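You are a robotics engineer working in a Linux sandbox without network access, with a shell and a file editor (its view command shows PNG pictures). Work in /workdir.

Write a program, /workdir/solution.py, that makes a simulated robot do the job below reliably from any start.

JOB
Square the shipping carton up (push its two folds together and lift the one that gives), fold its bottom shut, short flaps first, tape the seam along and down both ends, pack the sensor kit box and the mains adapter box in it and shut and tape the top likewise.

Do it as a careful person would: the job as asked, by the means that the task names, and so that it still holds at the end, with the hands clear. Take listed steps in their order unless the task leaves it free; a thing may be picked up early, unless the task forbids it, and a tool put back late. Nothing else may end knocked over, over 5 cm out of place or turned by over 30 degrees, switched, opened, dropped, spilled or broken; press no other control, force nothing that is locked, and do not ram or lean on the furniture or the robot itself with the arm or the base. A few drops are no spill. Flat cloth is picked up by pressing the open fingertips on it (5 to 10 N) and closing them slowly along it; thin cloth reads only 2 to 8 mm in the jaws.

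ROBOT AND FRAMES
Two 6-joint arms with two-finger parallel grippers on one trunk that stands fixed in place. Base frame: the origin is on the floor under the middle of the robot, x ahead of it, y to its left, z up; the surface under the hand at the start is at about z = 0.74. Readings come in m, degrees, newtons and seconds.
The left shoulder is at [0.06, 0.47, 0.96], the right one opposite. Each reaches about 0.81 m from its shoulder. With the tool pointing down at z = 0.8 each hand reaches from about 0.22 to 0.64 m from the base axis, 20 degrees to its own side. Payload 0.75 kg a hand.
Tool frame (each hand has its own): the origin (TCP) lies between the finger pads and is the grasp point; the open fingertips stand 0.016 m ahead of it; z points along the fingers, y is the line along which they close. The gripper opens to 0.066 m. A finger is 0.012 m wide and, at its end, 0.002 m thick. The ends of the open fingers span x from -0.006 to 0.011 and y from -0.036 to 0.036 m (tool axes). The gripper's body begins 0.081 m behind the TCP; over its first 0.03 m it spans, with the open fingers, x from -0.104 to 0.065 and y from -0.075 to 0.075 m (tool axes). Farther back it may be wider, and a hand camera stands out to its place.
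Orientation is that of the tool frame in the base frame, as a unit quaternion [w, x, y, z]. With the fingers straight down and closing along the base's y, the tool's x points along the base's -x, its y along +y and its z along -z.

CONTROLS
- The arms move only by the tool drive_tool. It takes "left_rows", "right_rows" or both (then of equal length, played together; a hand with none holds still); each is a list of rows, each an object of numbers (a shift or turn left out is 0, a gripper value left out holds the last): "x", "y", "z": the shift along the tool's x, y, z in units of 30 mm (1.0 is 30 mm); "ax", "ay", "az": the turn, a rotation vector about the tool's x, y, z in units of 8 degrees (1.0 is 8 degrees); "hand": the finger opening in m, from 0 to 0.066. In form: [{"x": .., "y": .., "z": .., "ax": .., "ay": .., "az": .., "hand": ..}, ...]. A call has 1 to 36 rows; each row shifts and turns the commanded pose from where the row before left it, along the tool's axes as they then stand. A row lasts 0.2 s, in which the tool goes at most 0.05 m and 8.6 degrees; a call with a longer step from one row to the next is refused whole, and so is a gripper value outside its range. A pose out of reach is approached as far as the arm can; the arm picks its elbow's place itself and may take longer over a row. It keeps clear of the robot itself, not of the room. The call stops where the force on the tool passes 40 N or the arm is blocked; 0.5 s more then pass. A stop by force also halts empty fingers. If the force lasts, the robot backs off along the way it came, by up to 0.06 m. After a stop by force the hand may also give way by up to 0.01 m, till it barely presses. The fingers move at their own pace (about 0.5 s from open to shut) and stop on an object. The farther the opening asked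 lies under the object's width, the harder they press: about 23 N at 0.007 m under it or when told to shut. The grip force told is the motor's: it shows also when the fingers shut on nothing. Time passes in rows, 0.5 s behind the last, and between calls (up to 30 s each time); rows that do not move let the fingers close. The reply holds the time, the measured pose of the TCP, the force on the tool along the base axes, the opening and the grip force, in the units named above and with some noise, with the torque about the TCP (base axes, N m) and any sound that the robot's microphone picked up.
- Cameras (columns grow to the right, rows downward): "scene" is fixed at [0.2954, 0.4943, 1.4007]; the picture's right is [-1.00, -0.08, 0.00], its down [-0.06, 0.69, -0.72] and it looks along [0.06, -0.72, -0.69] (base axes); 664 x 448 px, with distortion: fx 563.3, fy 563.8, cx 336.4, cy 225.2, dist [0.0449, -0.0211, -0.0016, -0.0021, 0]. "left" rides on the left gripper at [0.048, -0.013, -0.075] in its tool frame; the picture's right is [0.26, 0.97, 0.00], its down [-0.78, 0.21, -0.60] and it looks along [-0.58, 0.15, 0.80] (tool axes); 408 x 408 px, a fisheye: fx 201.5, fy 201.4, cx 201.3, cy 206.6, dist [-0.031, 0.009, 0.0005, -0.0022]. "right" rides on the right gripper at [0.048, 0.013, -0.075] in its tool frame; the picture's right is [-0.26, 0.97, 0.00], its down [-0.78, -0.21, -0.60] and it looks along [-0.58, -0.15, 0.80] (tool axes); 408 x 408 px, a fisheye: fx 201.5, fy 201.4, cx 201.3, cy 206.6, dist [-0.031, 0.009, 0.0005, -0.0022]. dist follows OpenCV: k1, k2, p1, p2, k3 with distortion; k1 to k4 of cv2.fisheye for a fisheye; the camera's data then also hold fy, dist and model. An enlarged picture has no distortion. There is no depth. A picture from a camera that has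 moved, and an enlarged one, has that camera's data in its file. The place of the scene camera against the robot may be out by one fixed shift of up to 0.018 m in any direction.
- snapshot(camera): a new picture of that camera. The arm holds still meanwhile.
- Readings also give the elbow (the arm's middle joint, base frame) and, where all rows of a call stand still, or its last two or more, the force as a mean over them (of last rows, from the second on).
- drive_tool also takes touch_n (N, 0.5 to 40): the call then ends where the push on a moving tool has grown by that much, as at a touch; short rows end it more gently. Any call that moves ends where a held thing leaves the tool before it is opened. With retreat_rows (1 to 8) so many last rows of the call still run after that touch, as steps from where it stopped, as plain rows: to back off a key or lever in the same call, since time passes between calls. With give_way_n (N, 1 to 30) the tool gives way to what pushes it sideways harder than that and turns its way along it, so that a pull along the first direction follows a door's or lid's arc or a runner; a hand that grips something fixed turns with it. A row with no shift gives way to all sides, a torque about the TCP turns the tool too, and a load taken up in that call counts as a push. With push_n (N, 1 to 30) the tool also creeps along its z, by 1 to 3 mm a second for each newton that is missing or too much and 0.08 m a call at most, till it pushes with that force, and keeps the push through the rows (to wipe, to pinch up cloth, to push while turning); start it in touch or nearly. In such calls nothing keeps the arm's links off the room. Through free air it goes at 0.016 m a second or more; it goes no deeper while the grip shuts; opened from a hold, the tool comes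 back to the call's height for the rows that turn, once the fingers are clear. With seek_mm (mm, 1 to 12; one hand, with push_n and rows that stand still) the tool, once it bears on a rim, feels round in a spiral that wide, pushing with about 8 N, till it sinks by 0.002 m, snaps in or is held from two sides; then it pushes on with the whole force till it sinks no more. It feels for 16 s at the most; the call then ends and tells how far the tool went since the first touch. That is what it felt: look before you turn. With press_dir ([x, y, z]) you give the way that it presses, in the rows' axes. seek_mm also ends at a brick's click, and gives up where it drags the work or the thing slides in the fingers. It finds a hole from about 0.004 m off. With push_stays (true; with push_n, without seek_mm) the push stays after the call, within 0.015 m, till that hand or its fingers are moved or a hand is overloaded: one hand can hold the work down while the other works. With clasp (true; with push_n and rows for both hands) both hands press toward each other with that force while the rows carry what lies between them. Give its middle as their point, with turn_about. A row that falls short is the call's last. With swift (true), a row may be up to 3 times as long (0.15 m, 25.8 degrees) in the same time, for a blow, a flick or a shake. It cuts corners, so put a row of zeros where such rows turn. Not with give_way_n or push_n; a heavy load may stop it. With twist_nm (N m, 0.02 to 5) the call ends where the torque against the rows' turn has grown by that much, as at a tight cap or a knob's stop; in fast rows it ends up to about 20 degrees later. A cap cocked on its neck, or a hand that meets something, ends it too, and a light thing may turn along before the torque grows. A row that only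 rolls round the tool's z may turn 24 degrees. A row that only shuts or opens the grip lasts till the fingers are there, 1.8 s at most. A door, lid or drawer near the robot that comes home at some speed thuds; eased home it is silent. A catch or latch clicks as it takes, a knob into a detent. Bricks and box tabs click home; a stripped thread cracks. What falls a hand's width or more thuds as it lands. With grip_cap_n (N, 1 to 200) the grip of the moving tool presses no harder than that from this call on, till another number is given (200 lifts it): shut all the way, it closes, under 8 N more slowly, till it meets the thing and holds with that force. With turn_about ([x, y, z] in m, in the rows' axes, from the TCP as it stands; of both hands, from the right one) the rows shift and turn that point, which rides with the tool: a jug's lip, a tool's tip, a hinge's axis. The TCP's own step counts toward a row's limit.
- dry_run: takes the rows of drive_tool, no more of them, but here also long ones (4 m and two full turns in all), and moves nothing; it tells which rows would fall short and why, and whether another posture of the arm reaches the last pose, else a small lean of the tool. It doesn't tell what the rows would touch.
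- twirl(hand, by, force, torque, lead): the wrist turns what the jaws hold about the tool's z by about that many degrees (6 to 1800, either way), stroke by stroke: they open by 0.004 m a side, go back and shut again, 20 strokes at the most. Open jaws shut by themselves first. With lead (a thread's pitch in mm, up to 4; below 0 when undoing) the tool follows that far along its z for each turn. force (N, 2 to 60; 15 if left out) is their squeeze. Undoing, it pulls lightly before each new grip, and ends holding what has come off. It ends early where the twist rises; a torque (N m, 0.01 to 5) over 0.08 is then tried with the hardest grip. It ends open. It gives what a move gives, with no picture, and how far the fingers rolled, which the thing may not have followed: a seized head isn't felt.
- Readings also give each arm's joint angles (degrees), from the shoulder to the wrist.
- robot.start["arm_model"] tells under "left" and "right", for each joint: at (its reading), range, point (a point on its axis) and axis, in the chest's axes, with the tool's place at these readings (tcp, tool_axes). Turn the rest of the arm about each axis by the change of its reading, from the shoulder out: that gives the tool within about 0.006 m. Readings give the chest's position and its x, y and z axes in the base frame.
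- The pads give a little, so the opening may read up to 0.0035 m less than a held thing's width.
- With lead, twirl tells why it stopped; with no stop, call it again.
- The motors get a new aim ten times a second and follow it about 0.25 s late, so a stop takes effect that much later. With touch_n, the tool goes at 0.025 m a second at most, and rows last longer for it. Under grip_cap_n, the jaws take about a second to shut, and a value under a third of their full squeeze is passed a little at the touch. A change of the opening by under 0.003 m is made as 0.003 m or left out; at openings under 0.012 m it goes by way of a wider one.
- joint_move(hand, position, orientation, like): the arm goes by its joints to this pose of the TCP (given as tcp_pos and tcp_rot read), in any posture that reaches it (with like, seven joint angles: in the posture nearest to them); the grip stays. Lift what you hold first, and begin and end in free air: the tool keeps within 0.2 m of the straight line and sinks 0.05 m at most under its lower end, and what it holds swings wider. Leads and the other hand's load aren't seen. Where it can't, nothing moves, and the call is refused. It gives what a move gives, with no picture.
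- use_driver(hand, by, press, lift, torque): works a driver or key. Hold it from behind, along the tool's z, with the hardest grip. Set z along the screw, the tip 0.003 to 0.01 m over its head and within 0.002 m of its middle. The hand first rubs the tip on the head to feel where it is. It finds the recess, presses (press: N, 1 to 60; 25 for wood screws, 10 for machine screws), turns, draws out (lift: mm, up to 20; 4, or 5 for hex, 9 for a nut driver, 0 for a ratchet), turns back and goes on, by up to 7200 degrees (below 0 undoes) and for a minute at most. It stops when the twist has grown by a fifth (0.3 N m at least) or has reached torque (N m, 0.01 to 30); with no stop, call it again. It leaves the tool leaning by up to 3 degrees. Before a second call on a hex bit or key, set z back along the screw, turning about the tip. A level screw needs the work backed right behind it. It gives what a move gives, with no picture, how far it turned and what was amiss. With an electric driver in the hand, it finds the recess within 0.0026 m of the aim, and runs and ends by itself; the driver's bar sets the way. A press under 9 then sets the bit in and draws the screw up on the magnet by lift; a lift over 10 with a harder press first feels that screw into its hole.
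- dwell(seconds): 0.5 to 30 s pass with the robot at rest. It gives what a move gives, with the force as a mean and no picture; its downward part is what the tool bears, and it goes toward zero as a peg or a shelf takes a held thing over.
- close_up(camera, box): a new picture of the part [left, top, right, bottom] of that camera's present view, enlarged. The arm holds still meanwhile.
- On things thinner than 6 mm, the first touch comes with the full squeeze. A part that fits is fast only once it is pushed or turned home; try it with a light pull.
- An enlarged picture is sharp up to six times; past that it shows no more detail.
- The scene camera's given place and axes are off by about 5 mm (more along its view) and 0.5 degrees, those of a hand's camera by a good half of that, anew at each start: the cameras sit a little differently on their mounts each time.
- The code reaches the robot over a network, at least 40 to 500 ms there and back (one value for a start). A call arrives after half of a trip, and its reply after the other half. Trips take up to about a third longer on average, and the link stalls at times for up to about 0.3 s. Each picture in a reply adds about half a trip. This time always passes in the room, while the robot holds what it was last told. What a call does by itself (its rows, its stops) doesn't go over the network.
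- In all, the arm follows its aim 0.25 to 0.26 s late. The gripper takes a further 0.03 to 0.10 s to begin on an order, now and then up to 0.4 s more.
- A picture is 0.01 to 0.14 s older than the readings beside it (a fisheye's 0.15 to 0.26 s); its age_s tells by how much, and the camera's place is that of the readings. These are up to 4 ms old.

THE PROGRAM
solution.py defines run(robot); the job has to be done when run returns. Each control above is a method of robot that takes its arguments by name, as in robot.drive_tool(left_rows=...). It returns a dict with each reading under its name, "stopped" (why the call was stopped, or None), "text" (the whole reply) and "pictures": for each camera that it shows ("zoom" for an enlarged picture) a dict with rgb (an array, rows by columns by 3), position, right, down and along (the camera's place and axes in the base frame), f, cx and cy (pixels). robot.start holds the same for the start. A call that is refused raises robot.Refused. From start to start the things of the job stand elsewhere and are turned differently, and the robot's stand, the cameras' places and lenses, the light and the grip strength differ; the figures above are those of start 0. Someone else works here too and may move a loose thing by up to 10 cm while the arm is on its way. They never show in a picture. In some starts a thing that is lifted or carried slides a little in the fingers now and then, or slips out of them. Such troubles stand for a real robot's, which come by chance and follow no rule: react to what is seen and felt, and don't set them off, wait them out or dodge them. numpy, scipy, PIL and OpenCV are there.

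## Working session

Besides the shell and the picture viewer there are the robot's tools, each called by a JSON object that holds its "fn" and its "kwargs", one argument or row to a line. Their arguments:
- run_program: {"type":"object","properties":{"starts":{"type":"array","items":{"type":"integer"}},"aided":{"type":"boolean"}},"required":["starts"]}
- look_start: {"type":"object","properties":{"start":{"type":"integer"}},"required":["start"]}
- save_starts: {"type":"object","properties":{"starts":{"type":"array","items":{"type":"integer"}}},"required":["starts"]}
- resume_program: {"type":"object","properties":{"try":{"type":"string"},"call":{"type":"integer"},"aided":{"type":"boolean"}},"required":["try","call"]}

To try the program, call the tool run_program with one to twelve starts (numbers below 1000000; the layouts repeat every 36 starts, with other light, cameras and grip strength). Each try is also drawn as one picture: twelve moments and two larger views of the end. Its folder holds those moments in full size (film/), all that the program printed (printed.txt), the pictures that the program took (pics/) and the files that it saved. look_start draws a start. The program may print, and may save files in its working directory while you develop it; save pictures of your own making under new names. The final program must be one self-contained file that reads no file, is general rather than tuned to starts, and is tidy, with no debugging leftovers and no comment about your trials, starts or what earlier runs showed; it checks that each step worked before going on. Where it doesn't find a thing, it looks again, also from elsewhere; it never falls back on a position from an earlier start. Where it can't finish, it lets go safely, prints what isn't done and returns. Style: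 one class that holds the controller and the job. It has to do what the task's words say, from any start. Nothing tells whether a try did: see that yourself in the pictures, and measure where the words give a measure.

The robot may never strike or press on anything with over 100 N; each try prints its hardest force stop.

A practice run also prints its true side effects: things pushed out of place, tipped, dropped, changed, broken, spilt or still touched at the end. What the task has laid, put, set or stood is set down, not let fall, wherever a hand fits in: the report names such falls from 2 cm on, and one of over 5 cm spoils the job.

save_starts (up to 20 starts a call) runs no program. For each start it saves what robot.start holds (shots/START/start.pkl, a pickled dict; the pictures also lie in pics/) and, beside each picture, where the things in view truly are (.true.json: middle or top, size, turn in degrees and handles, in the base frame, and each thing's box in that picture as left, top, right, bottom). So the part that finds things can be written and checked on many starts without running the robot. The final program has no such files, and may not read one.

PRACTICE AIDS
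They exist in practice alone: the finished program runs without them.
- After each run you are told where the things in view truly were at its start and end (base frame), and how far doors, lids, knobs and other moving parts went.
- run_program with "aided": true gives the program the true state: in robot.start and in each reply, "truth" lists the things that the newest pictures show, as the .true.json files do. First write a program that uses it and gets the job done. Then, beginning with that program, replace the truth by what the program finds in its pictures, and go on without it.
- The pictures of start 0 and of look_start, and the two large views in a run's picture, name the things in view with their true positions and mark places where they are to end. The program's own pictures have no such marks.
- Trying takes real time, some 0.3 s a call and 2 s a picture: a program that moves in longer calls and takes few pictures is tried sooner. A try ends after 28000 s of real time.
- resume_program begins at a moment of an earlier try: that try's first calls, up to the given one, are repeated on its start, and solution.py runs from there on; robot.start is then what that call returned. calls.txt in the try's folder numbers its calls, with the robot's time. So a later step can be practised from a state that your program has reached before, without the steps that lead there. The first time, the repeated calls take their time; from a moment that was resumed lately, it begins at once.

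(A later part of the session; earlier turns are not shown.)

```bash
cd /workdir; cat src/b_see.py src/d_sight.py
```

```text
# ---- seeing: a view is a hand camera's picture; a shape is a thing's faces and the dark lines on it

def pixels(view, points):
    """Where points show in a fisheye view."""
    c = (points - view["position"]) @ view["axes"].T
    r = np.hypot(c[..., 0], c[..., 1]) + 1e-9
    a = np.arctan2(r, c[..., 2])
    scale = a * np.polyval([*view["dist"][::-1], 1], a * a) / r
    return np.stack([view["cx"] + view["f"] * c[..., 0] * scale, view["cy"] + view["fy"] * c[..., 1] * scale], -1)


def sample(view, uv):
    """The colours at an array of picture places."""
    flat = uv.reshape(-1, uv.shape[-2], 2).astype(np.float32)
    colours = cv2.remap(view["colour"], flat, None, cv2.INTER_LINEAR, borderMode=cv2.BORDER_REPLICATE)
    return colours.reshape(*uv.shape[:-1], 3)


def in_sight(view, points):
    """Which points lie within the view and behind no part of the robot."""
    ray = points - view["position"]
    far = np.linalg.norm(ray, axis=-1, keepdims=True)
    ray = ray / far
    seen = ray @ view["axes"][2] > np.cos(np.radians(55))
    centres, radii = view["robot"]
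    offsets = centres - view["position"]
    along = ray @ offsets.T
    hidden = (np.sum(offsets ** 2, 1) - along ** 2 < radii ** 2) & (along > 0) & (along < far)
    return seen & ~hidden.any(-1)


def behind(faces, eye, points):
    """Which points a face hides; a face is a parallelogram, given by its corners."""
    corner, a, b = faces[:, 0], faces[:, 1] - faces[:, 0], faces[:, 3] - faces[:, 0]
    ray = points - eye
    matrix = np.stack(np.broadcast_arrays(a, b, -ray[:, None]), -1) + 1e-9 * np.eye(3)
    u, v, t = np.moveaxis(np.linalg.solve(matrix, np.broadcast_to(eye - corner, matrix.shape[:-1])[..., None])[..., 0], -1, 0)
    ahead = (1 - t) * np.linalg.norm(ray, axis=1)[:, None]
    return ((abs(u - 0.5) < 0.51) & (abs(v - 0.5) < 0.51) & (t > 0) & (ahead > 0.004)).any(1)


def plate(corner, a, b):
    return [corner, corner + a, corner + a + b, corner + b]


def sides(outline):
    return [(outline[i - 1], outline[i]) for i in range(len(outline))]


def cuboid(centre, size, R):
    """A cuboid's top and side faces, and its edges."""
    low = plate(centre - R @ size / 2, R[:, 0] * size[0], R[:, 1] * size[1])
    up = R[:, 2] * size[2]
    top = [p + up for p in low]
    return [top] + [plate(p, q - p, up) for p, q in sides(low)], sides(top) + sides(low) + list(zip(low, top))


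def edge_marks(view, ends, dark, reach):
    """For short stretches of outline: their normals, and the offsets and strengths of the best edges beside them."""
    tangent = ends[:, 1] - ends[:, 0]
    normal = tangent[:, ::-1] * (-1, 1) / np.linalg.norm(tangent, axis=1)[:, None]
    line = ends[:, None, 0] + tangent[:, None] * np.linspace(0.05, 0.95, 9)[:, None]
    offsets = np.arange(-reach - 3, reach + 3.1, 0.5)
    profile = sample(view, line[:, :, None] + normal[:, None, None] * offsets[:, None]).mean(1)
    profile /= profile.mean(1, keepdims=True)
    step = profile[:, 8:-4] - profile[:, 4:-8]
    light = profile.mean(-1)
    ridge = np.maximum(np.minimum(light[:, 12:], light[:, :-12]) - light[:, 6:-6], 0)
    strength = np.where(dark[:, None], ridge, np.sqrt(step.mean(-1) ** 2 + 4 * step.var(-1)))
    before, middle, after = strength[:, :-2], strength[:, 1:-1], strength[:, 2:]
    peaks = np.where((middle > before) & (middle >= after), middle, 0)
    place = offsets[7:-7] + 0.25 * np.clip((after - before) / (2 * middle - before - after + 1e-9), -1, 1)
    best = np.argsort(-peaks, axis=1)[:, :6]
    height = np.take_along_axis(peaks, best, 1) ** 2
    return normal, np.take_along_axis(place, best, 1), height / (height + 0.04 ** 2)


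def outline(views, shape, values):
    """A shape's faces, edges and which of those are dark lines, for each view.

    The last values are six for each view: by how much its hand is turned about the tips (degrees) and shifted."""
    faces, edges, lines = shape(values[:-6 * len(views)])
    dark = np.arange(len(edges) + len(lines)) >= len(edges)
    return [[view["tips"] + (np.array(part) - view["tips"] - error[3:]) @ rotation(np.radians(error[:3]))
             for part in (faces, edges + lines)] + [dark]
            for view, error in zip(views, values[-6 * len(views):].reshape(-1, 6))]


def edge_terms(view, faces, edges, dark, nudged, reach):
    """The edges found beside the visible outline, and how far each of the nudged outlines moves towards them."""
    parts = np.clip(np.linalg.norm(np.diff(pixels(view, edges), axis=1), axis=-1)[:, 0] / 12, 1, 25).astype(int)
    which = np.repeat(np.arange(len(edges)), parts)
    shares = np.concatenate([(np.arange(n)[:, None] + (0, 1, 0.5)) / n for n in parts])[..., None]
    spots = edges[which, :1] * (1 - shares) + edges[which, 1:] * shares
    uv = pixels(view, spots)
    keep = in_sight(view, spots).all(1) & ~behind(faces, view["position"], spots[:, 2])
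    keep &= np.linalg.norm(uv[:, 1] - uv[:, 0], axis=1) > 3
    if not keep.any():
        return np.zeros((0, len(nudged))), np.zeros((0, 6)), np.zeros((0, 6))
    which, shares, uv = which[keep], shares[keep, 2], uv[keep]
    normal, place, weight = edge_marks(view, uv, dark[which], reach)
    moved = pixels(view, nudged[:, which, 0] * (1 - shares) + nudged[:, which, 1] * shares) - uv[:, 2]
    if 'DRAW' in globals(): view['drawn'] = uv, normal
    return np.sum(moved * normal, -1).T, place, weight


def align(views, shape, prior, scatter, reaches=(20, 8, 4)):
    """Fit a shape to the edges in some views, from prior values and their covariance.

    Gives the fitted values, their covariance and the share of the outline that was found."""
    count = len(prior)
    root = np.linalg.cholesky(scatter + 1e-14 * np.eye(count))
    x, random = np.zeros(count), np.random.default_rng(0)
    for reach in reaches:
        nudged = [outline(views, shape, prior + root @ (x + nudge)) for nudge in 0.01 * np.eye(count)]
        terms = [edge_terms(view, *lines, np.array([other[i][1] for other in nudged]), reach)
                 for i, (view, lines) in enumerate(zip(views, outline(views, shape, prior + root @ x)))]
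        J, place, weight = map(np.concatenate, zip(*terms))
        if len(J) < 8:
            return prior, scatter, 0.0
        J = J / 0.01
        tries = random.normal(size=(60, count))
        tries *= (np.linspace(0, 1, 60) * np.minimum(1.5, reach / np.abs(tries @ J.T).max(1)))[:, None]
        for blur in np.geomspace(reach / 5, 0.9, 10):
            match = weight * np.exp(-0.5 * ((place - (tries @ J.T)[..., None]) / blur) ** 2)
            trust = match / (match.sum(-1, keepdims=True) + 0.15) / (3 * blur ** 2)
            firmness = (J.T * trust.sum(-1)[:, None]) @ J + np.eye(count)
            tries = np.linalg.solve(firmness, ((trust * place).sum(-1) @ J - x)[..., None])[..., 0]
        found = match.max(-1)
        best = np.argmax(np.log(found + 0.15).sum(1) / 3 - 0.5 * np.sum((x + tries) ** 2, 1))
        x = x + tries[best]
    if 'DRAW' in globals(): DRAW(views, [len(t[0]) for t in terms], J @ tries[best], found[best])
    return prior + root @ x, root @ np.linalg.inv(firmness[best]) @ root.T, found[best].mean()


def finger_shape(p, R):
    corners = np.array([(0.0137, 0.0443, -0.008), (0.0091, 0.0331, 0.016), (-0.0002, 0.0323, 0.016),
                        (-0.0129, 0.0357, -0.02)])
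    edges = [edge for s in (-1, 1) for edge in sides(p + (corners * (1, s, 1)) @ R.T)[1:]]
    return lambda v: ([plate(p + R[:, 2], X, Y)], edges, [])


def box_shape(name, floor):
    return lambda v: (*cuboid(vec(v[0], v[1], floor + BOXES[name][2] / 2), BOXES[name], turn(2, v[2])), [])


def gun_shape(p, G):
    def ring(centre, radius, count):
        return sides(p + (centre + radius * turn(2, np.linspace(0, 360, count, endpoint=False))[:, :, 0]) @ G.T)
    faces, edges = cuboid(p, vec(0.129, 0.0212, 0.028), G)
    edges += ring(ROLL + 0.026 * Z, 0.054, 30) + ring(ROLLER + 0.027 * Z, 0.0125, 8)
    return faces, edges, ring(ROLL + 0.026 * Z, 0.0368, 24)


def pack_shape(v):
    """The flat carton: its outline, the slots between the upper layer's flaps, and their creases."""
    def at(along, across):
        height = TABLE + np.interp(along, (-0.18, -0.03), (0.007, 0.0135))
        return vec(v[0], v[1], height) + turn(2, v[2]) @ vec(along, across, 0)
    edges = [(at(-0.1808, -0.1237), at(-0.1808, 0.1237)), (at(0.1804, -0.127), at(0.1804, 0.127))]
    lines = []
    for s in (-1, 1):
        edges += [(at(-0.1808, s * 0.1237), at(-0.0295, s * 0.1237)), (at(-0.0295, s * 0.127), at(0.1804, s * 0.127))]
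        lines += [(at(-0.0295, s * 0.053), at(-0.0295, s * 0.12)), (at(-0.0295, s * 0.0513), at(0.1804, s * 0.0513)),
                  (at(-0.0295, s * 0.047), at(-0.1808, s * 0.047))]
    return [plate(vec(0, 0, TABLE), X, Y)], edges, lines


def carton_frame(stance, x, y, yaw, shear=0.0):
    """The carton's middle and its axes, which are skew by `shear` degrees while it is not square."""
    skew = np.column_stack([X, heading(90 - shear), Z])
    if stance == "lying":
        return vec(x, y, TABLE + SKIN + WIDE * skew[1, 1]), turn(2, yaw) @ turn(0, -90) @ skew
    return vec(x, y, MIDDLE_HEIGHT[stance]), turn(2, yaw) @ skew


def carton_shape(stance):
    """The opened carton, from its x, y, yaw and shear and the angles of its upper flaps."""
    def shape(v):
        centre, C = carton_frame(stance, *v[:4])
        faces, edges = [], []
        for (name, out), angle in zip(FLAPS.items(), v[4:]):
            hinge, (along, away, off) = flap_frame(name, angle)[0], flap_frame(name, angle)[1].T
            half = abs(along @ (LONG, WIDE, 0))
            depth = 2 * hinge[2] + (SKIN if stance == "upright" else FLAP)
            wall = plate(hinge + out * SKIN - along * (half + SKIN), 2 * along * (half + SKIN), -Z * depth)
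            flap = plate(hinge + off * SKIN / 2 - along * (half - 0.003), 2 * along * (half - 0.003), away * FLAP)
            faces += [wall, flap]
            edges += sides(wall)[2:] + sides(flap)
        return centre + np.array(faces) @ C.T, list(centre + np.array(edges) @ C.T), []
    return shape


# Colours as log brightness, log red/green and log green/blue against the table's wood: their middle and their spread.
COLOURS = {PACK: ((-0.05, 0.06, 0.08), (0.25, 0.05, 0.06)), KIT: ((0.22, -0.11, -0.23), (0.2, 0.08, 0.08)),
           ADAPTER: ((-0.13, -0.65, -0.26), (0.3, 0.25, 0.12)), GUN: ((-0.45, 0.82, -0.14), (0.35, 0.25, 0.15)),
           "table": ((-0.2, 0.02, 0.03), (0.5, 0.09, 0.11))}
CELL = 0.005
GRID = np.stack(np.meshgrid(np.arange(0.05, 0.9, CELL), np.arange(-0.8, 0.65, CELL), [0.0], indexing="ij"), -1)[:, :, 0]


def tints(view, points):
    return np.log(sample(view, pixels(view, points))) @ np.array([[1 / 3, 1, 0], [1 / 3, -1, 1], [1 / 3, 0, -1]])


def chart(view, name, height):
    """A view laid onto a level plane: how much each cell has a thing's colour, and which cells show."""
    points = GRID + Z * height
    tint, seen = tints(view, points), in_sight(view, points)
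    wood = tint[seen & (abs(tint[..., 1] - 0.15) < 0.15) & (abs(tint[..., 2] - 0.28) < 0.2)]
    if len(wood) < 200:
        return np.zeros(seen.shape), np.zeros_like(seen)
    wood = wood[wood[:, 0] > np.percentile(wood[:, 0], 40)]
    middle, spread = COLOURS[name]
    return np.exp(-0.5 * np.sum(((tint - np.median(wood, 0) - middle) / spread) ** 2, -1)) * seen, seen


def footprint(name, points, margin=0.0):
    """Which points, in a thing's own frame, lie on its coloured top or within a margin of it."""
    def within(half):
        return np.all(abs(points[..., :2]) < np.add(half, margin), -1)
    if name == GUN:
        return within((0.065, 0.011)) | (np.linalg.norm(points - ROLL, axis=-1) < 0.036 + margin)
    return within((0.18, 0.125) if name == PACK else BOXES[name][:2] / 2)


def candidates(views, name, height, count=3):
    """The places (x, y, yaw) where a thing's colour and outline stand out most, and by how much."""
    match, seen = np.sum([chart(view, name, height) for view in views], 0)
    layers = np.dstack([match / np.maximum(seen, 1), seen > 0]).astype(np.float32)
    span = np.arange(-50, 51) * CELL
    patch = np.stack(np.meshgrid(span, span, [0.0], indexing="ij"), -1)[:, :, 0]
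    yaws, scores = np.arange(0, 360 if name == GUN else 180, 6), []
    for yaw in yaws:
        core, inside, around = (footprint(name, patch @ turn(2, yaw), margin) for margin in (-0.03, 0, 0.025))
        means = []
        for mask in (inside & ~core, around & ~inside):
            sums = cv2.filter2D(layers, -1, (mask / mask.sum()).astype(np.float32), borderType=cv2.BORDER_CONSTANT)
            means.append((sums[..., 0] / np.maximum(sums[..., 1], 0.05), sums[..., 1]))
        scores.append((means[0][0] - means[1][0]) * np.sqrt(np.clip(np.minimum(means[0][1], means[1][1]), 0, 1)))
    scores, found = np.array(scores), []
    for _ in range(count):
        k, i, j = np.unravel_index(scores.argmax(), scores.shape)
        found.append((vec(*GRID[i, j, :2], yaws[k]), scores[k, i, j]))
        scores[:, np.linalg.norm(GRID - GRID[i, j], axis=-1) < 0.04] = -1
    return found
class Sight(Arms):
    def __init__(self, robot):
        super().__init__(robot)
        self.mount = {h: np.zeros(3) for h in HANDS}
        one_arm = np.diag([0.6, 0.5, 0.6, 2.7, 1.2, 2.8]) ** 2
        self.doubt = block_diag(one_arm, one_arm)
        self.things = {}
        self.solids["unknown"] = block((0.55, 0, TABLE), (0.7, 1.6, 0.26))

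    # ---- looking

    def look(self, hand):
        picture = self.call("snapshot", camera=hand)["pictures"][hand]
        q, (p, R) = self.reading(hand)
        y = self.opening(hand) / 2
        mate = HANDS[hand == "left"]
        fingers = [(0.002, s * (y + out), z, r) for s in (-1, 1)
                   for out, z, r in ((0.001, 0.011, 0.008), (0.004, 0, 0.011), (0.008, -0.013, 0.015),
                                     (0.013, -0.028, 0.02), (0.022, -0.04, 0.026), (0.02, -0.06, 0.026))]
        view = {key: picture[key] for key in ("f", "fy", "cx", "cy", "dist")}
        view.update(hand=hand, reading=(q, (p, R)), colour=cv2.GaussianBlur(picture["rgb"].astype("f4"), (0, 0), 0.7) + 12,
                    camera=((picture["position"] - p) @ R, np.array([picture[k] for k in ("right", "down", "along")]) @ R),
                    fingers=np.array(fingers), mate=self.spheres(mate, self.joints(mate)))
        return self.placed(view)

    def placed(self, view):
        """A view with its camera and the robot's outline where the calibration now puts them."""
        hand, (q, pose) = view["hand"], view["reading"]
        p, R = self.corrected(hand, q, pose)
        axes, shifts = self.levers(hand, q + self.offset[hand], TIP * Z)
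        slopes = np.zeros((6, 2, 6))
        slopes[:, HANDS.index(hand)] = np.hstack([axes, np.radians(shifts)]).T
        centres, radii = view["mate"]
        return dict(view, position=p + R @ (view["camera"][0] + self.mount[hand]), axes=view["camera"][1] @ R.T,
                    tips=p + TIP * R[:, 2], slopes=slopes.reshape(6, 12),
                    robot=(np.vstack([p + view["fingers"][:, :3] @ R.T, centres]), np.r_[view["fingers"][:, 3], radii + 0.008]))

    def watch(self, hand, point, attitudes, distance):
        """Look at a point from the first of the (yaw, pitch, roll) attitudes that can be had."""
        tools = [aim(*attitude) for attitude in attitudes]
        options = [(hand, [tips_at(point - R[:, 2] * distance, R)], 0.9 ** k) for k, R in enumerate(tools)]
        self.approach(self.choose(options, width=0.066), grip=0.066)
        return self.look(hand)

    def overview(self, hand, pitches=(92, 66)):
        """Look over a hand's half of the table."""
        y = 0.14 if hand == "left" else -0.3
        spots = [(vec(0.34 + (92 - pitch) * 0.0015, y, 1.05), pitch) for pitch in pitches]
        return [self.watch(hand, spot, [(0, pitch), (0, pitch - 8), (0, pitch + 8)], 0) for spot, pitch in spots]

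    def fit(self, views, shape, guess, scatter, reaches=(20, 8, 4)):
        """Fit a shape's values and corrections of the joint offsets, whose common covariance is `scatter`."""
        n = len(guess)
        slopes = block_diag(np.eye(n), np.vstack([view["slopes"] for view in views]))
        noise = np.r_[np.zeros(n), np.tile([0.25] * 3 + [0.001] * 3, len(views))]
        prior, spread = np.r_[guess, np.zeros(6 * len(views))], slopes @ scatter @ slopes.T + np.diag(noise ** 2)
        values, left, quality = align(views, shape, prior, spread, reaches)
        gain = np.linalg.solve(spread, slopes @ scatter).T
        return np.r_[guess, np.zeros(12)] + gain @ (values - prior), scatter - gain @ (spread - left) @ gain.T, quality

    def locate(self, views, shape, guess, spread):
        """A shape's values near a guess, and the share of its outline that shows there."""
        values, _, quality = self.fit(views, shape, guess, block_diag(np.diag(spread) ** 2, self.doubt))
        return values[:-12], quality

    def shape_of(self, name, floor=TABLE):
        if name == GUN:
            return lambda v: gun_shape(vec(v[0], v[1], GUN_HEIGHT), turn(2, v[2]))
        return pack_shape if name == PACK else box_shape(name, floor)

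    def search(self, name, views):
        """Where on the table a thing shows in some views; None if it doesn't."""
        best, merit = None, 0
        for guess, score in candidates(views, name, TABLE + {PACK: 0.01, GUN: 0.05}.get(name, 0.035)):
            for end in (0, 180) if name == PACK else (0,):
                values, quality = self.locate(views, self.shape_of(name), guess + (0, 0, end), (0.012, 0.012, 5))
                if 'LOUD' in globals(): print('   search', name, values, round(score, 2), round(quality, 2))
                if score > 0.12 and quality > 0.3 and score * quality ** 2 > merit:
                    best, merit = values, score * quality ** 2
        return best

    def note_place(self, name, values, floor=TABLE):
        """Keep a thing's place (x, y, yaw) and keep clear of it."""
        x, y, yaw = values
        height = {GUN: GUN_HEIGHT - TABLE, PACK: 0.007}.get(name, 0.02)
        centre, R = vec(x, y, floor + height), turn(2, yaw)
        self.things[name] = centre, wrap(yaw)
        if name == GUN:
            self.solids[GUN] = block(centre + R @ (0.157, 0.018, 0), (0.172, 0.127, 0.058), R)
            self.solids["handle"] = block(centre, (0.14, 0.03, 0.04), R)
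        else:
            self.solids[name] = block(centre, (0.36, 0.25, 0.014) if name == PACK else BOXES[name], R)

    def find(self, name, views=()):
        """Find a thing on the table, in the views at hand or else in new ones from elsewhere."""
        for pitches in (None, (92, 66), (80, 55)):
            if pitches:
                views = self.overview("left", pitches) + self.overview("right", pitches)
            values = self.search(name, views) if views else None
            if values is not None:
                return self.note_place(name, values)
        raise Trouble(f"can't find the {name}")

    def recheck(self, name, views):
        """Look for a thing where it was, or else all over the table; tell by how much its place has changed."""
        before, yaw = self.things[name]
        floor = DECK if before[2] > DECK else TABLE
        values, quality = self.locate(views, self.shape_of(name, floor), (*before[:2], yaw), (0.008, 0.008, 4))
        if 'DRAW' in globals(): print('   recheck', name, values, round(quality, 2))
        if quality > (0.38 if name == PACK else 0.55):
            self.note_place(name, values, floor)
        else:
            self.find(name, views)
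        centre, now = self.things[name]
        return np.linalg.norm(centre - before) + 0.001 * abs(wrap(now - yaw))

    # ---- getting ready

    def calibrate(self, views):
        """Find the joints' offsets from how the flat carton shows in one view after another."""
        scatter = None
        for view in views:
            view, quality = self.placed(view), 0
            if scatter is not None:
                values, narrowed, quality = self.fit([view], pack_shape, place, scatter, (30, 14, 7, 4))
            if quality < 0.38 and (guess := self.search(PACK, [view])) is not None:
                fresh = block_diag(np.diag([0.04, 0.04, 8]) ** 2, self.doubt)
                values, narrowed, quality = self.fit([view], pack_shape, guess, fresh)
            if 'LOUD' in globals(): print('   calib', view['hand'], round(quality, 2), values if quality else '')
            if quality >= 0.38:
                place, scatter, self.doubt = values[:3], narrowed, narrowed[3:, 3:]
                self.note_place(PACK, place)
                for hand, change in zip(HANDS, values[3:].reshape(2, 6)):
                    self.offset[hand] = self.offset[hand] + change
                    self.target[hand] = self.target[hand] + change

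    def map_table(self, views):
        """Find the table's near edge and what else stands on the table."""
        match, seen = np.max([chart(view, "table", TABLE) for view in views], 0)
        free, seen = match > 0.15, seen > 0
        share = free.sum(1) / np.maximum(seen.sum(1), 20)
        self.edge = GRID[np.argmax(share > 0.5), 0, 0]
        other = seen & ~free & (GRID[..., 0] > self.edge + 0.02)
        for name in (KIT, ADAPTER, GUN, "handle"):
            other &= gap_to(self.solids[name], GRID + Z * (TABLE + 0.02)) > (0.012 if name in BOXES else 0.03)
        tall = cv2.morphologyEx(other.astype(np.uint8), cv2.MORPH_OPEN, np.ones((9, 9), np.uint8)) > 0
        fronts = np.where(tall, GRID[..., 0], 1.0).min(0)
        first = 0
        for j in range(1, len(fronts) + 1):
            if j == len(fronts) or np.ptp(fronts[first:j + 1]) > 0.02:
                x, (y0, y1) = fronts[first:j].min(), GRID[0, [first, j - 1], 1]
                if x < self.edge + 0.5:
                    self.solids[f"clutter {j}"] = block((x + 0.2, (y0 + y1) / 2, TABLE), (0.4, y1 - y0 + CELL, 0.26))
                first = j
        self.solids["back"] = block((self.edge + 0.65, 0, TABLE), (0.3, 1.6, 0.62))
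        del self.solids["unknown"]

    def survey(self):
        views = {}
        for hand in HANDS if self.tips("right")[1] < -0.15 else HANDS[::-1]:
            views[hand] = self.overview(hand)
            view = dict(views[hand][-1], robot=(np.zeros((0, 3)), np.zeros(0)))
            p, R = self.pose(hand)
            error = align([view], finger_shape(p, R), np.zeros(6), np.diag([0.25] * 3 + [0.003] * 3) ** 2, (14, 6, 3))[0]
            self.mount[hand] = error[3:] @ R - 0.002 * Z
        views = [self.placed(view) for view in views["right"] + views["left"]]
        self.find(PACK, views)
        for hand, attitudes in (("right", [(80, 70, 0), (60, 52, 90)]), ("left", [(-45, 68, 0), (-90, 55, 0), (-90, 52, 90)])):
            for yaw, pitch, roll in attitudes:
                others = [(yaw * share, pitch - lower, roll) for lower in (0, 10) for share in (1, 0.7)]
                views.append(self.watch(hand, self.things[PACK][0], others, 0.24))
            self.stand_by(hand)
        self.calibrate(views)
        views = [self.placed(view) for view in views]
        for name in (GUN, KIT, ADAPTER):
            self.find(name, views[:4])
        self.map_table(views)

    def stand_by(self, *hands):
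        for hand in hands:
            self.approach(self.choose([(hand, [tips_at(vec(0.3, 0.36 * SIDE[hand], 1.06), aim(0, 80))], 1)]))
```

```bash
cd /workdir; cat src/f_tape.py; cat dev/all.py dev/harness.py dev/aid.py; cat solution.py; cat tmp/mont.py; cat dev/offline.py
```

```text
class Tape(Job):
    # ---- taping

    def gun_choice(self):
        centre, yaw = self.things[GUN]
        G = turn(2, yaw)
        options = [("right", [(centre + G @ GRASP + Z * up, turn(2, skew) @ G @ GUN_TOOL) for up in (0.07, 0, 0.1)],
                    0.9 ** abs(skew)) for skew in (0, 3, -3, 6, -6, 9, -9)]
        return self.choose(options, [GUN, "handle", "table"], 0.06)

    def hold_gun(self, offset, axes):
        self.gun_in_hand = offset, axes
        self.load["right"] = np.c_[offset + GUN_BALLS[:, :3] @ axes.T, GUN_BALLS[:, 3]]
        self.working_point["right"] = offset + axes @ ROLLER

    def see_gun_in_hand(self):
        """Measure how the gun sits in the fingers."""
        view = dict(self.look("right"), slopes=np.zeros((6, 12)))
        (p, R), (offset, axes) = self.pose("right"), self.gun_in_hand

        def held(v):
            spin = axes @ rotation(np.radians(v[3:]))
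            return offset + axes @ (v[:3] + GRASP) - spin @ GRASP, spin

        values, quality = self.locate([view], lambda v: gun_shape(p + R @ held(v)[0], R @ held(v)[1]),
                                      np.zeros(6), (0.004, 0.001, 0.003, 1.5, 4, 1.5))
        if 'DRAW' in globals(): print('   in hand', values * (1000, 1000, 1000, 1, 1, 1), round(quality, 2))
        if quality > 0.5:
            self.hold_gun(*held(values))

    def take_gun(self):
        for _ in range(4):
            self.approach(self.gun_choice(), grip=0.06)
            if self.recheck(GUN, [self.look("right")]) < 0.02:
                break
        self.note("pick " + GUN)
        way = self.gun_choice()[1]
        self.go(0.015, right=blend(way[0], way[1], 0.6))
        self.settle("right")
        self.go(0.01, right=way[1])
        self.settle("right")
        self.grip(right=0)
        if abs(self.opening("right") - 0.0215) > 0.004:
            self.grip(right=0.06)
            self.go(0.015, right=way[0])
            raise Trouble("the grip on the tape gun missed")
        self.hold_gun(-GUN_TOOL.T @ GRASP, GUN_TOOL.T)
        del self.solids[GUN], self.solids["handle"]
        self.go(0.01, right=way[2])
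        self.see_gun_in_hand()

    def return_gun(self):
        centre, yaw = self.things[GUN]
        offset, axes = self.gun_in_hand
        tools = [(turn(2, yaw + skew) @ axes.T, 0.9 ** abs(skew)) for skew in (0, 3, -3, 6, -6, 9, -9)]
        options = [("right", [(centre - R @ offset + Z * up, R) for up in (0.08, 0.002, 0.08)], merit) for R, merit in tools]
        load, self.load["right"] = self.load["right"], np.zeros((0, 4))
        choice = self.choose(options, ["table"], 0.06)
        self.load["right"] = load
        way = self.approach(choice)["right"]
        self.go(0.008, right=way[1], push={"right": -2 * Z})
        self.release("right", 0.06)
        self.go(0.015, right=way[2], push={"right": np.zeros(3)})
        self.note_place(GUN, (*centre[:2], bearing(way[0][1] @ axes[:, 0])))

    def roller_at(self, along, up, lean):
        """The right hand's pose with the roller's axle at a place over the seam and the handle leaning ahead."""
        t, w = self.carton[1].T[:2]
        offset, axes = self.gun_in_hand
        tool = rotation(w * np.radians(lean)) @ np.column_stack([-Z, -t, w]) @ axes.T
        return self.spot(along, 0, up) - tool @ (offset + axes @ ROLLER), tool

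    def holding_choice(self):
        """A way for the left hand to press both long flaps down, then to move aside and hold the carton by its rim."""
        yaw = self.place[2] + 180
        ways = [[tips_at(self.spot(along, across, HIGH_HINGE + SKIN + up), aim(yaw + swing, pitch))
                 for along, across, up, swing, pitch in ((0.01, 0, 0.08, 0, first), (0.01, 0, 0.04, 0, first), (0.01, 0, 0, 0, first),
                                                         (0.01, 0, 0.03, 0, first), (0.07, -0.03, 0.048, 0, first),
                                                         (0.055, -0.052, 0.033, -48, 45), (0.055, -0.052, 0, -48, 45),
                                                         (0.055, -0.06, 0.05, -48, 45))] for first in (50, 57, 44)]
        return self.on_carton("left", ways, 0.06, [1, 0.9, 0.8])

    def taping_choice(self):
        return self.on_carton("right", [[self.roller_at(*stage[:3]) for stage in TAPE_ON + TAPE_OFF]], 0.02)

    def taping_place(self):
        """The place and turn of the carton at which both arms can best tape it."""
        start, best = self.place.copy(), (0, None)
        self.gun_in_hand = -GUN_TOOL.T @ GRASP, GUN_TOOL.T
        for yaw, y, x in product((125, 118, 132), (-0.12, -0.09, -0.15), self.station() + vec(0, 0.025, -0.025)):
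            self.place_carton(self.stance, x, y, yaw)
            score = min(self.taping_choice()[3], self.holding_choice()[3], 8)
            if score > best[0]:
                score = min(score, *(choice[3] for choice in self.carry_choices(start, self.place, 0.01)))
                if 'DRAW' in globals(): print('   station', self.place, round(score, 1))
                best = max(best, (score, (x, y, yaw)), key=lambda option: option[0])
            if best[0] >= 8:
                break
        self.place_carton(self.stance, *start)
        if best[1] is None:
            raise Trouble("no room to tape the carton")
        return best[1]

    def roll(self, stages):
        t = self.carton[1][:, 0]
        for along, up, lean, ahead, upward in stages:
            self.go(0.006, right=self.roller_at(along, up, lean), push={"right": ahead * t + upward * Z})
            self.note(f"roll {along} {up} {lean}")

    def tape(self):
        """Lay one strip up the right end, along the seam and down the left end, and cut it there."""
        hold = self.approach(self.holding_choice(), grip=0.06)["left"]
        self.go(0.01, left=hold[1])
        self.go(0.008, left=hold[2], push={"left": -12 * Z})
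        self.place_carton(self.stance, *self.place, near=90, far=90)
        self.note("held")
        self.approach(self.taping_choice())
        self.see_gun_in_hand()
        self.roll(TAPE_ON[1:])
        self.go(0.015, left=hold[3], push={"left": np.zeros(3)})
        self.go(0.015, {"left": 0}, left=hold[4:6])
        self.go(0.008, left=hold[6], push={"left": -11 * Z})
        self.roll(TAPE_OFF)
        self.go(0.015, left=hold[7], push={"left": np.zeros(3)})
for f in ('src/a_geom','src/b_see','src/c_arm','src/d_sight','src/e_job','src/f_tape','dev/harness','dev/aid'): exec(compile(open(f'/workdir/{f}.py').read(),f'/workdir/{f}.py','exec'))
import traceback
class D(Aid,DevMixin,Tape):
    def steps(d):
        def fold(p): d.fold_short_flaps(p); d.fold_long_flaps(p)
        return [('survey',d.survey),('parkA',lambda:d.park(ADAPTER)),('parkK',lambda:d.park(KIT)),('lined',d.line_up_pack),('popped',d.square_up),('stood',d.stand_up),
          ('centred',lambda:d.carry((d.station(),0,90),0.025)),('shut1',lambda:fold(False)),('carried1',lambda:d.carry(d.taping_place())),('gun1',d.take_gun),('taped1',d.tape),('back1',lambda:(d.return_gun(),d.see_carton())),
          ('carried2',lambda:d.carry((d.station(),0,90))),('flipped',d.turn_over),('splayed',d.splay_long_flaps),('A',lambda:(d.pack(ADAPTER),d.see_carton())),('K',lambda:(d.pack(KIT),d.see_carton())),
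          ('shut2',lambda:fold(True)),('carried3',lambda:d.carry(d.taping_place())),('gun2',d.take_gun),('taped2',d.tape),('back2',lambda:(d.return_gun(),d.see_carton()))]
    def do(d,after=None,upto=None):
        S=d.steps(); N=[n for n,_ in S]
        try:
            for n,f in S[N.index(after)+1 if after else 0:N.index(upto)+1 if upto else None]: f(); d.mark(n)
        except Exception: print(''.join(traceback.format_exc().splitlines(True)[-9:])); d.save()
# dev-only helpers, exec'd after the src files
import pickle,glob,os,sys,time
np.set_printoptions(precision=4,suppress=True,linewidth=220)
OUT=[]
def DRAW(views,counts,D,M):
  k=0; OUT.clear()
  for view,n in zip(views,counts):
    im=cv2.resize(np.clip(view['colour'][:,:,::-1]-12,0,255).astype('u1'),None,fx=2,fy=2,interpolation=cv2.INTER_CUBIC)
    if n:
      for (a,b,_),nn,dd,mm in zip(*view['drawn'],D[k:k+n],M[k:k+n]):
        a,b=(a*0.75+b*0.25+nn*dd+0.25)*2,(b*0.75+a*0.25+nn*dd+0.25)*2
        cv2.line(im,tuple((a*16).astype(int)),tuple((b*16).astype(int)),(0,255,0) if mm>0.3 else (255,0,255),1,cv2.LINE_AA,4)
    OUT.append(im); k+=n
TN={GUN:'red tape gun'}
def packtruth(T):
    b=T['shipping carton back wall']['centre']; l=T['shipping carton left wall']['centre']
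    y=bearing(vec(*b)-l); c=vec(*b)-heading(y)*0.075
    return vec(c[0],c[1],y)
class DevMixin:
    _n=0
    def dev_init(s,src=None):
        s._truth={}; s._marks={}; s._views=[]; s._note(s.robot.start); s._t0=time.time()
        if src:
            M=pickle.load(open(glob.glob(f'/workdir/runs/{src}*/marks.pkl')[0],'rb')); t=min(M,key=lambda k:abs(k-s.robot.start['time_s']))
            print('restored',M[t]['_name'],t,s.robot.start['time_s']); s.__dict__.update(pickle.loads(M[t]['d'])); s._marks={k:v for k,v in M.items() if k<=t}
            pickle.dump(s._marks,open('marks.pkl','wb'))
    def _note(s,r):
        for t in r.get('truth',[]) or []: s._truth[t['name']]=dict(t,_n=s._n)
    def call(s,name,**k):
        s._n+=1
        r=super().call(name,**k); s._note(r)
        ex=[l for l in r['text'].split('\n') if l and not l.startswith(('time_s','left_','right_','chest','left joints allow','right joints allow','stops so far')) and name not in ('close_up','snapshot','dry_run','joint_move')]
        if ex and not (all(l.startswith('heard: rip') and 'snap' not in l for l in ex)): print(f'  !![{s._n}]',' / '.join(ex)[:200])
        return r
    def look(s,hand):
        v=super().look(hand); v['n']=s._n
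        s._views.append(dict(v,colour=np.clip(v['colour']-12+0.5,0,255).astype('u1'),truth=dict(s._truth),stance=getattr(s,'stance',None)))
        return v
    def save(s): pickle.dump(s._views,open('views.pkl','wb'))
    def mark(s,name):
        d={k:v for k,v in s.__dict__.items() if k not in('robot','state','_marks','_views','_t0')}; d['_w']={h:s.opening(h) for h in HANDS}
        s._marks[s.state['time_s']]={'_name':name,'d':pickle.dumps(d)}
        pickle.dump(s._marks,open('marks.pkl','wb')); s.save(); print(f'== MARK {name} call {s._n} t={s.state["time_s"]} real={time.time()-s._t0:.0f}')
    def show(s,tag='',hs=HANDS):
        for h in ([hs] if isinstance(hs,str) else hs):
            p,R=s.pose(h); pc,Rc=s.goal(h)
            print(f"[{s._n}] {tag} {h[0]} tip={s.tips(h).round(3)} dp={((p-pc)*1000).round()} F={np.round(s.state[h+'_force'])} w={s.opening(h)} q={s.joints(h).round()}")
    def T(s,k): return s._truth['shipping carton '+k] if 'shipping carton '+k in s._truth else s._truth[k]
    def tbox(s):
        W={k:s._truth.get(f'shipping carton {k} wall') for k in('left','right','back')}
        if not (W['left'] and W['right']): return np.zeros(3),0
        a,b=vec(*W['left']['centre']),vec(*W['right']['centre'])
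        return (a+b)/2,bearing(a-b)
    def fl(s,tag='',snap=True):
        if 'truth' not in s.state and not s._truth: return
        if snap: s.call('snapshot',camera='scene')
        g=lambda k:s._truth.get('shipping carton '+k,{}).get('now',-99)
        c,y=s.tbox()
        part='top' if getattr(s,'stance','')=='upright' else 'bottom'
        print(f"[{s._n}] {tag} wall {g('left wall'):.0f}",*[f"{k[0]}{g(f'{k} {part} flap'):.0f}" for k in('left','right','front','back')],f"c={c.round(3)} yaw={y:.0f} tilt={s._truth.get('shipping carton',{}).get('tilt')}",end='')
    def true_place(s,name):
        if name==PACK: return packtruth(s._truth)
        t=s._truth[TN.get(name,name)]; return vec(*(t['handles'][0] if name==GUN else t['centre'])[:2],t['yaw'])
    def err(s,name):
        try:
            c,y=s.things[name]; t=s.true_place(name); return f"{name[:6]} err {((c[:2]-t[:2])*1000).round()} {wrap(y-t[2],180 if name in BOXES else 360):.1f}"
        except KeyError: return name+' ?'
    def zoom(s,P,half=70,cam='scene'):
        sys.path.insert(0,'/workdir/dev'); import lib
        if cam!='scene' or not hasattr(s,'_scene'):
            c=s.call('snapshot',camera=cam)['pictures'][cam]
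            if cam=='scene': s._scene=c
        else: c=s._scene
        H,W=c['rgb'].shape[:2]; u=lib.project(c,np.array(P))[0]; hx=half*W/H
        u=np.clip(u,[hx,half],[W-1-hx,H-1-half])
        return s.call('close_up',camera=cam,box=[int(b) for b in (u[0]-hx,u[1]-half,u[0]+hx,u[1]+half)])['pictures']['zoom']
class Aid:
    verbose=()
    use_truth=True
    def note(s,tag):
        if tag.startswith('pick '): print('  ',s.err(tag[5:])); return
        if tag=='pack': print('  ',s.err(PACK),s.things[PACK][0][:2],round(s.things[PACK][1])); return
        if not any(tag.startswith(v) for v in s.verbose): return
        if tag.startswith('roll'): return s.true_roller(tag)
        s.fl(tag); print('      ',*[f"{h[0]} dp={((s.pose(h)[0]-s.goal(h)[0])*1000).round()} F={np.round(s.state[h+'_force'])} w={s.opening(h)}" for h in HANDS])
        if tag.startswith('lower'): b=s._truth[tag[6:]]; print('    box',((vec(*b['centre'])-s.carton[0])@s.carton[1]*1000).round(),b['tilt'])
    def true_carton(s,stance=None,T=None,near=None):
        T=T or s._truth; stance=stance or s.stance; near=s.place[2] if near is None else near
        g=lambda k,f='centre':np.array(T['shipping carton '+k][f])
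        t=g('left wall')-g('right wall'); c=(g('left wall')+g('right wall'))/2; yaw=bearing(t)
        swap=abs(wrap(yaw-near))>90; yaw=near+wrap(yaw-near,180)
        part='top' if stance=='upright' else 'bottom'
        a={k:float(T.get(f'shipping carton {k} {part} flap',{}).get('now',np.nan)) for k in('left','right','front','back')}
        front=(g('back wall')-c)@heading(yaw+90)<0 if stance!='lying' else True
        b=g('back wall')-c; sh=np.degrees(np.arcsin(np.clip(b@heading(yaw)/WIDE,-1,1)))*(-1 if front else 1)
        return vec(c[0],c[1],yaw,sh,a['right' if swap else 'left'],a['left' if swap else 'right'],a['front' if front else 'back'],a['back' if front else 'front'])
    def seen(s,values,quality,guess):
        for i,im in enumerate(OUT): cv2.imwrite(f'fit{s._n}_{i}.png',im)
        try: t=s.true_carton()
        except KeyError: print(f'[{s._n}] carton',s.stance,values.round(3),round(quality,2)); return
        if 'OFFLINE' in globals(): s.place_carton(s.stance,*guess[:4],**dict(zip(FLAPS,guess[4:]))); return
        k=vec(1000,1000,1,1,1,1,1,1)
        print(f'[{s._n}] carton',s.stance,'true',t.round(3)[:2],t[2:].round(),'guess-',((guess-t)*k).round(),'fit-',((values-t)*k).round(),round(quality,2))
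        s._views[-1]['carton']=(s.stance,guess,t)
        if s.use_truth and (np.abs((values-t)*k)[:3].max()>6 or np.nanmax(np.abs(values-t)[3:])>12):
            print('    USING TRUTH'); t=np.where(np.isnan(t),guess,t); s.place_carton(s.stance,*t[:4],**dict(zip(FLAPS,t[4:])))
    def true_roller(s,tag=''):
        s.call('snapshot',camera='scene'); g=s.T('red tape gun'); H=vec(*g['handles'][0]); p,R=s.pose('right'); G=R@s.gun_in_hand[1]
        a=G@unit((0.0933,0.0172,0)); b=unit(vec(*g['centre'])-H); G2=rotation(np.cross(a,b))@G
        r=H+G2@ROLLER; nom=p+R@s.working_point['right']; c,y=s.tbox(); C=turn(2,s.place[2]+wrap(y-s.place[2],180))
        print(f'[{s._n}]',tag,'true',((r-c)@C*1000).round(),'read',((nom-s.carton[0])@s.carton[1]*1000).round(),'F',np.round(vec(*s.state['right_force'])@C),'carton',((c-s.carton[0])@C*1000).round(),round(wrap(y-s.place[2],180)))
exec(open('/workdir/dev/all.py').read())
def run(robot):
    d=D(robot); d.dev_init('060')
    first=True
    def rep(): return f"{d.state['left_force'][1]:.0f}/{-d.state['right_force'][1]:.0f} e{np.linalg.norm(d.command['left'][0]-d.reading('left')[1][0])*1000:.0f}/{np.linalg.norm(d.command['right'][0]-d.reading('right')[1][0])*1000:.0f}"
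    for lp,lr,rp,h in ((52,90,80,0.004),(52,90,72,0.004),(52,90,62,0.006),(70,180,80,0.004),(40,90,80,0.004),(52,90,88,0.004),(52,90,80,-1)):
      try:
        lift=0.025 if h>0 else 0; h=abs(h) if h>0 else 0.005
        d.call('snapshot',camera='scene'); x,y,yaw=packtruth(d._truth); u=heading(yaw); base=vec(x,y,TABLE)
        L=[tips_at(base+u*a+Z*up,aim(yaw,lp,lr)) for a,up in ((-0.2,0.04),(-0.2,0.001),(-0.184,0.001))]
        R=[tips_at(base+u*a+Z*up,aim(yaw+180,rp)) for a,up in ((0.2,0.04),(0.2,h),(0.183,h),(0.182,h+lift))]
        d.approach(d.choose([('right',R,1)],[PACK,'table'],0.03),grip=0.03); d.approach(d.choose([('left',L,1)],[PACK,'table'],0),grip=0)
        d.go(0.01,push={'left':-2*Z},left=L[1],right=R[1]); d.settle('right',within=0.001)
        out=[f'y={y:.3f} z={(d.tips("right")[2]-TABLE)*1000:.1f}']
        d.go(0.007,push={'left':5*u-2*Z,'right':-5*u},left=L[2],right=R[2])
        for F in (7,9,11,13,15,17,19,21):
            d.go(0.007,push={'left':F*u-2*Z,'right':-F*u},left=L[2],right=R[3]); d.call('snapshot',camera='scene')
            w=d.T('left wall')['now']; out.append(f"{F}:{rep()} w{w:.0f}")
            if w>5: break
        d.go(0.007,push={'left':4*u-2*Z,'right':-4*u},left=L[2],right=R[2])
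        d.go(0.01,push={h:0*Z for h in HANDS},left=L[1::-1],right=R[1::-1])
      except Trouble as e:
        out.append(str(e)[:30])
        try: d.shift(0.01,left=Z*0.03-u*0.02,right=Z*0.02+u*0.03)
        except Trouble: pass
      print(lp,lr,rp,h,*out,sep=' | ')
import cv2, numpy as np, sys
def mont(files, cols, scale=1.0, out='tmp/m.png', labels=None):
    ims=[]
    for i,f in enumerate(files):
        im=cv2.imread(f) if isinstance(f,str) else f.copy()
        im=cv2.resize(im,None,fx=scale,fy=scale,interpolation=cv2.INTER_AREA if scale<1 else cv2.INTER_CUBIC)
        if labels: cv2.putText(im,str(labels[i]),(5,20),0,0.6,(0,255,255),2)
        ims.append(im)
    h=max(i.shape[0] for i in ims); w=max(i.shape[1] for i in ims)
    rows=(len(ims)+cols-1)//cols
    M=np.zeros((rows*h,cols*w,3),np.uint8)
    for k,im in enumerate(ims):
        M[k//cols*h:k//cols*h+im.shape[0],k%cols*w:k%cols*w+im.shape[1]]=im
    cv2.imwrite(out,M)
# dry check of solution.py with a perfectly tracking stand-in: offline.py RUN MARK  |  offline.py start N
import sys,glob,pickle,os,numpy as np
from scipy.spatial.transform import Rotation
os.makedirs('/tmp/off',exist_ok=True); os.chdir('/tmp/off')
G={'__name__':'sol'}; exec(open('/workdir/solution.py').read(),G)
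Arms=G.get('Arms') or G['Packer']; HANDS=G['HANDS']
S0=pickle.load(open('/workdir/shots/0/start.pkl','rb'))
class Fake:
    Refused=RuntimeError
    def __init__(s):
        s.start=S0; s.a=Arms.__new__(Arms); s.a.offset={h:np.zeros(6) for h in HANDS}; s.a.shoulder={h:np.array([0.06,0.47*G['SIDE'][h],0.96]) for h in HANDS}
        if sys.argv[1]=='start':
            sys.path.insert(0,'/workdir/dev'); import layouts
            st=pickle.load(open(f'/workdir/shots/{sys.argv[2]}/start.pkl','rb')); s.t=0; s.truth=list(layouts.things(int(sys.argv[2])).values())
            s.q={h:np.array(st[h+'_joint angles'])[[0,1,3,4,5,6]] for h in HANDS}; s.cmd={h:s.a.forward(h,s.q[h]) for h in HANDS}; s.w={h:0.066 for h in HANDS}
        else:
            M=pickle.load(open(glob.glob(f'/workdir/runs/{sys.argv[1]}*/marks.pkl')[0],'rb')); s.t=[k for k in M if M[k]['_name']==sys.argv[2]][-1]
            d=pickle.loads(M[s.t]['d']); s.q={h:d['target'][h]-d['offset'][h] for h in HANDS}; s.cmd=dict(d['command']); s.truth=list(d['_truth'].values()); s.w=d.get('_w',{h:0.0 for h in HANDS})
        s.start=s.reply()
    def reply(s):
        r={'time_s':s.t,'stopped':None,'text':'','truth':s.truth,'pictures':{**S0['pictures'],'zoom':S0['pictures']['scene']}}
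        for h in HANDS:
            p,R=s.cmd[h]; x,y,z,w=Rotation.from_matrix(R).as_quat()
            r.update({h+'_tcp_pos':list(p),h+'_tcp_rot':[w,x,y,z],h+'_force':[0,0,0],h+'_wrist_torque':[0,0,0],h+'_grip_width':s.w[h],h+'_gripper_force':0,h+'_joint angles':list(np.insert(s.q[h],2,0))})
        return r
    def drive_tool(s,**k):
        for h in HANDS:
            for row in k.get(h+'_rows',[]):
                p,R=s.cmd[h]; g=lambda *n:np.array([row.get(i,0) for i in n])
                assert np.linalg.norm(g('x','y','z'))*0.03<=0.05 and np.linalg.norm(g('ax','ay','az'))*8<=8.6
                s.cmd[h]=p+R@g('x','y','z')*0.03,R@Rotation.from_rotvec(np.radians(g('ax','ay','az')*8)).as_matrix(); s.w[h]=row.get('hand',s.w[h])
                o=[q for b in(1,-1) if (q:=s.a.inverse(h,s.cmd[h],b)) is not None]
                if o: s.q[h]=min(o,key=lambda q:np.abs(q-s.q[h]).sum())
        s.t+=0.5+0.2*max(len(k.get(h+'_rows',[])) for h in HANDS); return s.reply()
    def __getattr__(s,n): return lambda **k:s.reply()
G['OFFLINE']=True
if 'D' in G and len(sys.argv)>3:
    D=G['D']; F=Fake(); d=D(F); d.dev_init(sys.argv[1])
    d.recheck=lambda n,v:0; d.find=lambda n,v=():None; d.see_gun_in_hand=lambda:None; d.locate=lambda v,s,g,sp:(np.array(g,float),1); d.mark=lambda n:print('mark',n,round(F.t))
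    d.look=lambda h:None; d.seen=lambda *a:None; d.note=lambda t:None; d.save=lambda:None
    def grip(**k):
        for h,w in k.items():
            near=min((n for n in d.things if n!=G['PACK']),key=lambda n:np.linalg.norm(d.things[n][0]-d.tips(h)))
            F.w[h]=w if w>0.04 else 0.0215 if near==G['GUN'] else G['BOXES'][near][1]
        d.state=F.reply()
    d.grip=grip; d.do(sys.argv[2],sys.argv[3]); sys.exit()
G['run'](Fake())
```

```bash
cd /workdir; ls runs | tail -8; for r in 062 063; do cat runs/${r}_start9/printed.txt | cut -c1-330; done
```

```text
058_start54
058_start56
058_start60
059_start9
060_start9
061_start9
062_start9
063_start9
restored lined 198.0 198.5
52 | 80 | 0.006 | z=5.8 | 5:12/7 w2 t3 | 8:16/12 w3 t3 | 11:20/17 w10 t0
52 | 62 | 0.009 | z=10.6 | 5:11/7 w2 t4 | 8:17/13 w2 t4 | 11:19/17 w2 t4 | 14:24/20 w12 t0
  !![157] stopped in row 1 (left hand): the arm was blocked (hand on something outside); the commanded pose is now the measured one
Traceback (most recent call last):
  File "solution.py", line 15, in run
    d.go(0.007,push={'left':F*u-3*Z,'right':-F*u},left=L[2],right=R[3]); d.call('snapshot',camera='scene')
    ~~~~^^^^^^^^^^^^^^^^^^^^^^^^^^^^^^^^^^^^^^^^^^^^^^^^^^^^^^^^^^^^^^^
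  File "/workdir/src/c_arm.py", line 251, in go
    self.play(paths, grip, push)
    ~~~~~~~~~^^^^^^^^^^^^^^^^^^^
  File "/workdir/src/c_arm.py", line 237, in play
    raise Trouble(f"the arm stopped: {reply['stopped']}")
<run_path>.Trouble: the arm stopped: stopped in row 1 (left hand): the arm was blocked (hand on something outside); the commanded pose is now the measured one
restored lined 198.0 198.5
  !![124] stopped in row 1 (left hand): the arm was blocked (hand on something outside); the commanded pose is now the measured one
52 | 90 | 80 | 0.004 | y=-0.095 z=4.0 | 7:14/12 e34/30 w2 | 9:17/15 e42/35 w2 | 11:20/18 e50/40 w2 | 13:21/20 e58/46 w2 | 15:26/22 e66/52 w2 | the arm stopped: stopped in ro
  !![141] stopped in row 3 (right hand): the force on the tool passed its limit at 41 N (the readings are from after the stop); the commanded pose is now the measured one
52 | 90 | 72 | 0.004 | y=-0.074 z=5.1 | the arm stopped: stopped in ro
52 | 90 | 62 | 0.006 | y=-0.048 z=6.5 | 7:12/11 e23/30 w2 | 9:16/14 e31/36 w2 | 11:19/19 e38/41 w2 | 13:21/21 e46/46 w10
  !![195] heard: thud
70 | 180 | 80 | 0.004 | y=-0.030 z=3.8 | 7:3/1 e10/19 w2 | 9:3/-1 e11/16 w2 | 11:2/-0 e11/17 w2 | 13:3/1 e12/17 w2 | 15:-0/0 e11/18 w2 | 17:0/0 e13/18 w2 | 19:3/0 e14/19 w2 | 21:1/0 e14/19 w2
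40 | 90 | 80 | 0.004 | y=-0.030 z=3.8 | 7:3/1 e10/19 w2 | 9:3/-1 e11/16 w2 | 11:2/-0 e11/17 w2 | 13:3/1 e12/17 w2 | 15:-0/0 e11/18 w2 | 17:0/0 e13/18 w2 | 19:3/0 e14/19 w2 | 21:1/0 e14/19 w2 | no hand can reach
52 | 90 | 88 | 0.004 | y=-0.030 z=3.8 | 7:3/1 e10/19 w2 | 9:3/-1 e11/16 w2 | 11:2/-0 e11/17 w2 | 13:3/1 e12/17 w2 | 15:-0/0 e11/18 w2 | 17:0/0 e13/18 w2 | 19:3/0 e14/19 w2 | 21:1/0 e14/19 w2 | no hand can reach | no hand can reach
52 | 90 | 80 | 0.005 | y=-0.030 z=3.8 | 7:3/1 e10/19 w2 | 9:3/-1 e11/16 w2 | 11:2/-0 e11/17 w2 | 13:3/1 e12/17 w2 | 15:-0/0 e11/18 w2 | 17:0/0 e13/18 w2 | 19:3/0 e14/19 w2 | 21:1/0 e14/19 w2 | no hand can reach | no hand can reach | no hand can reach
```

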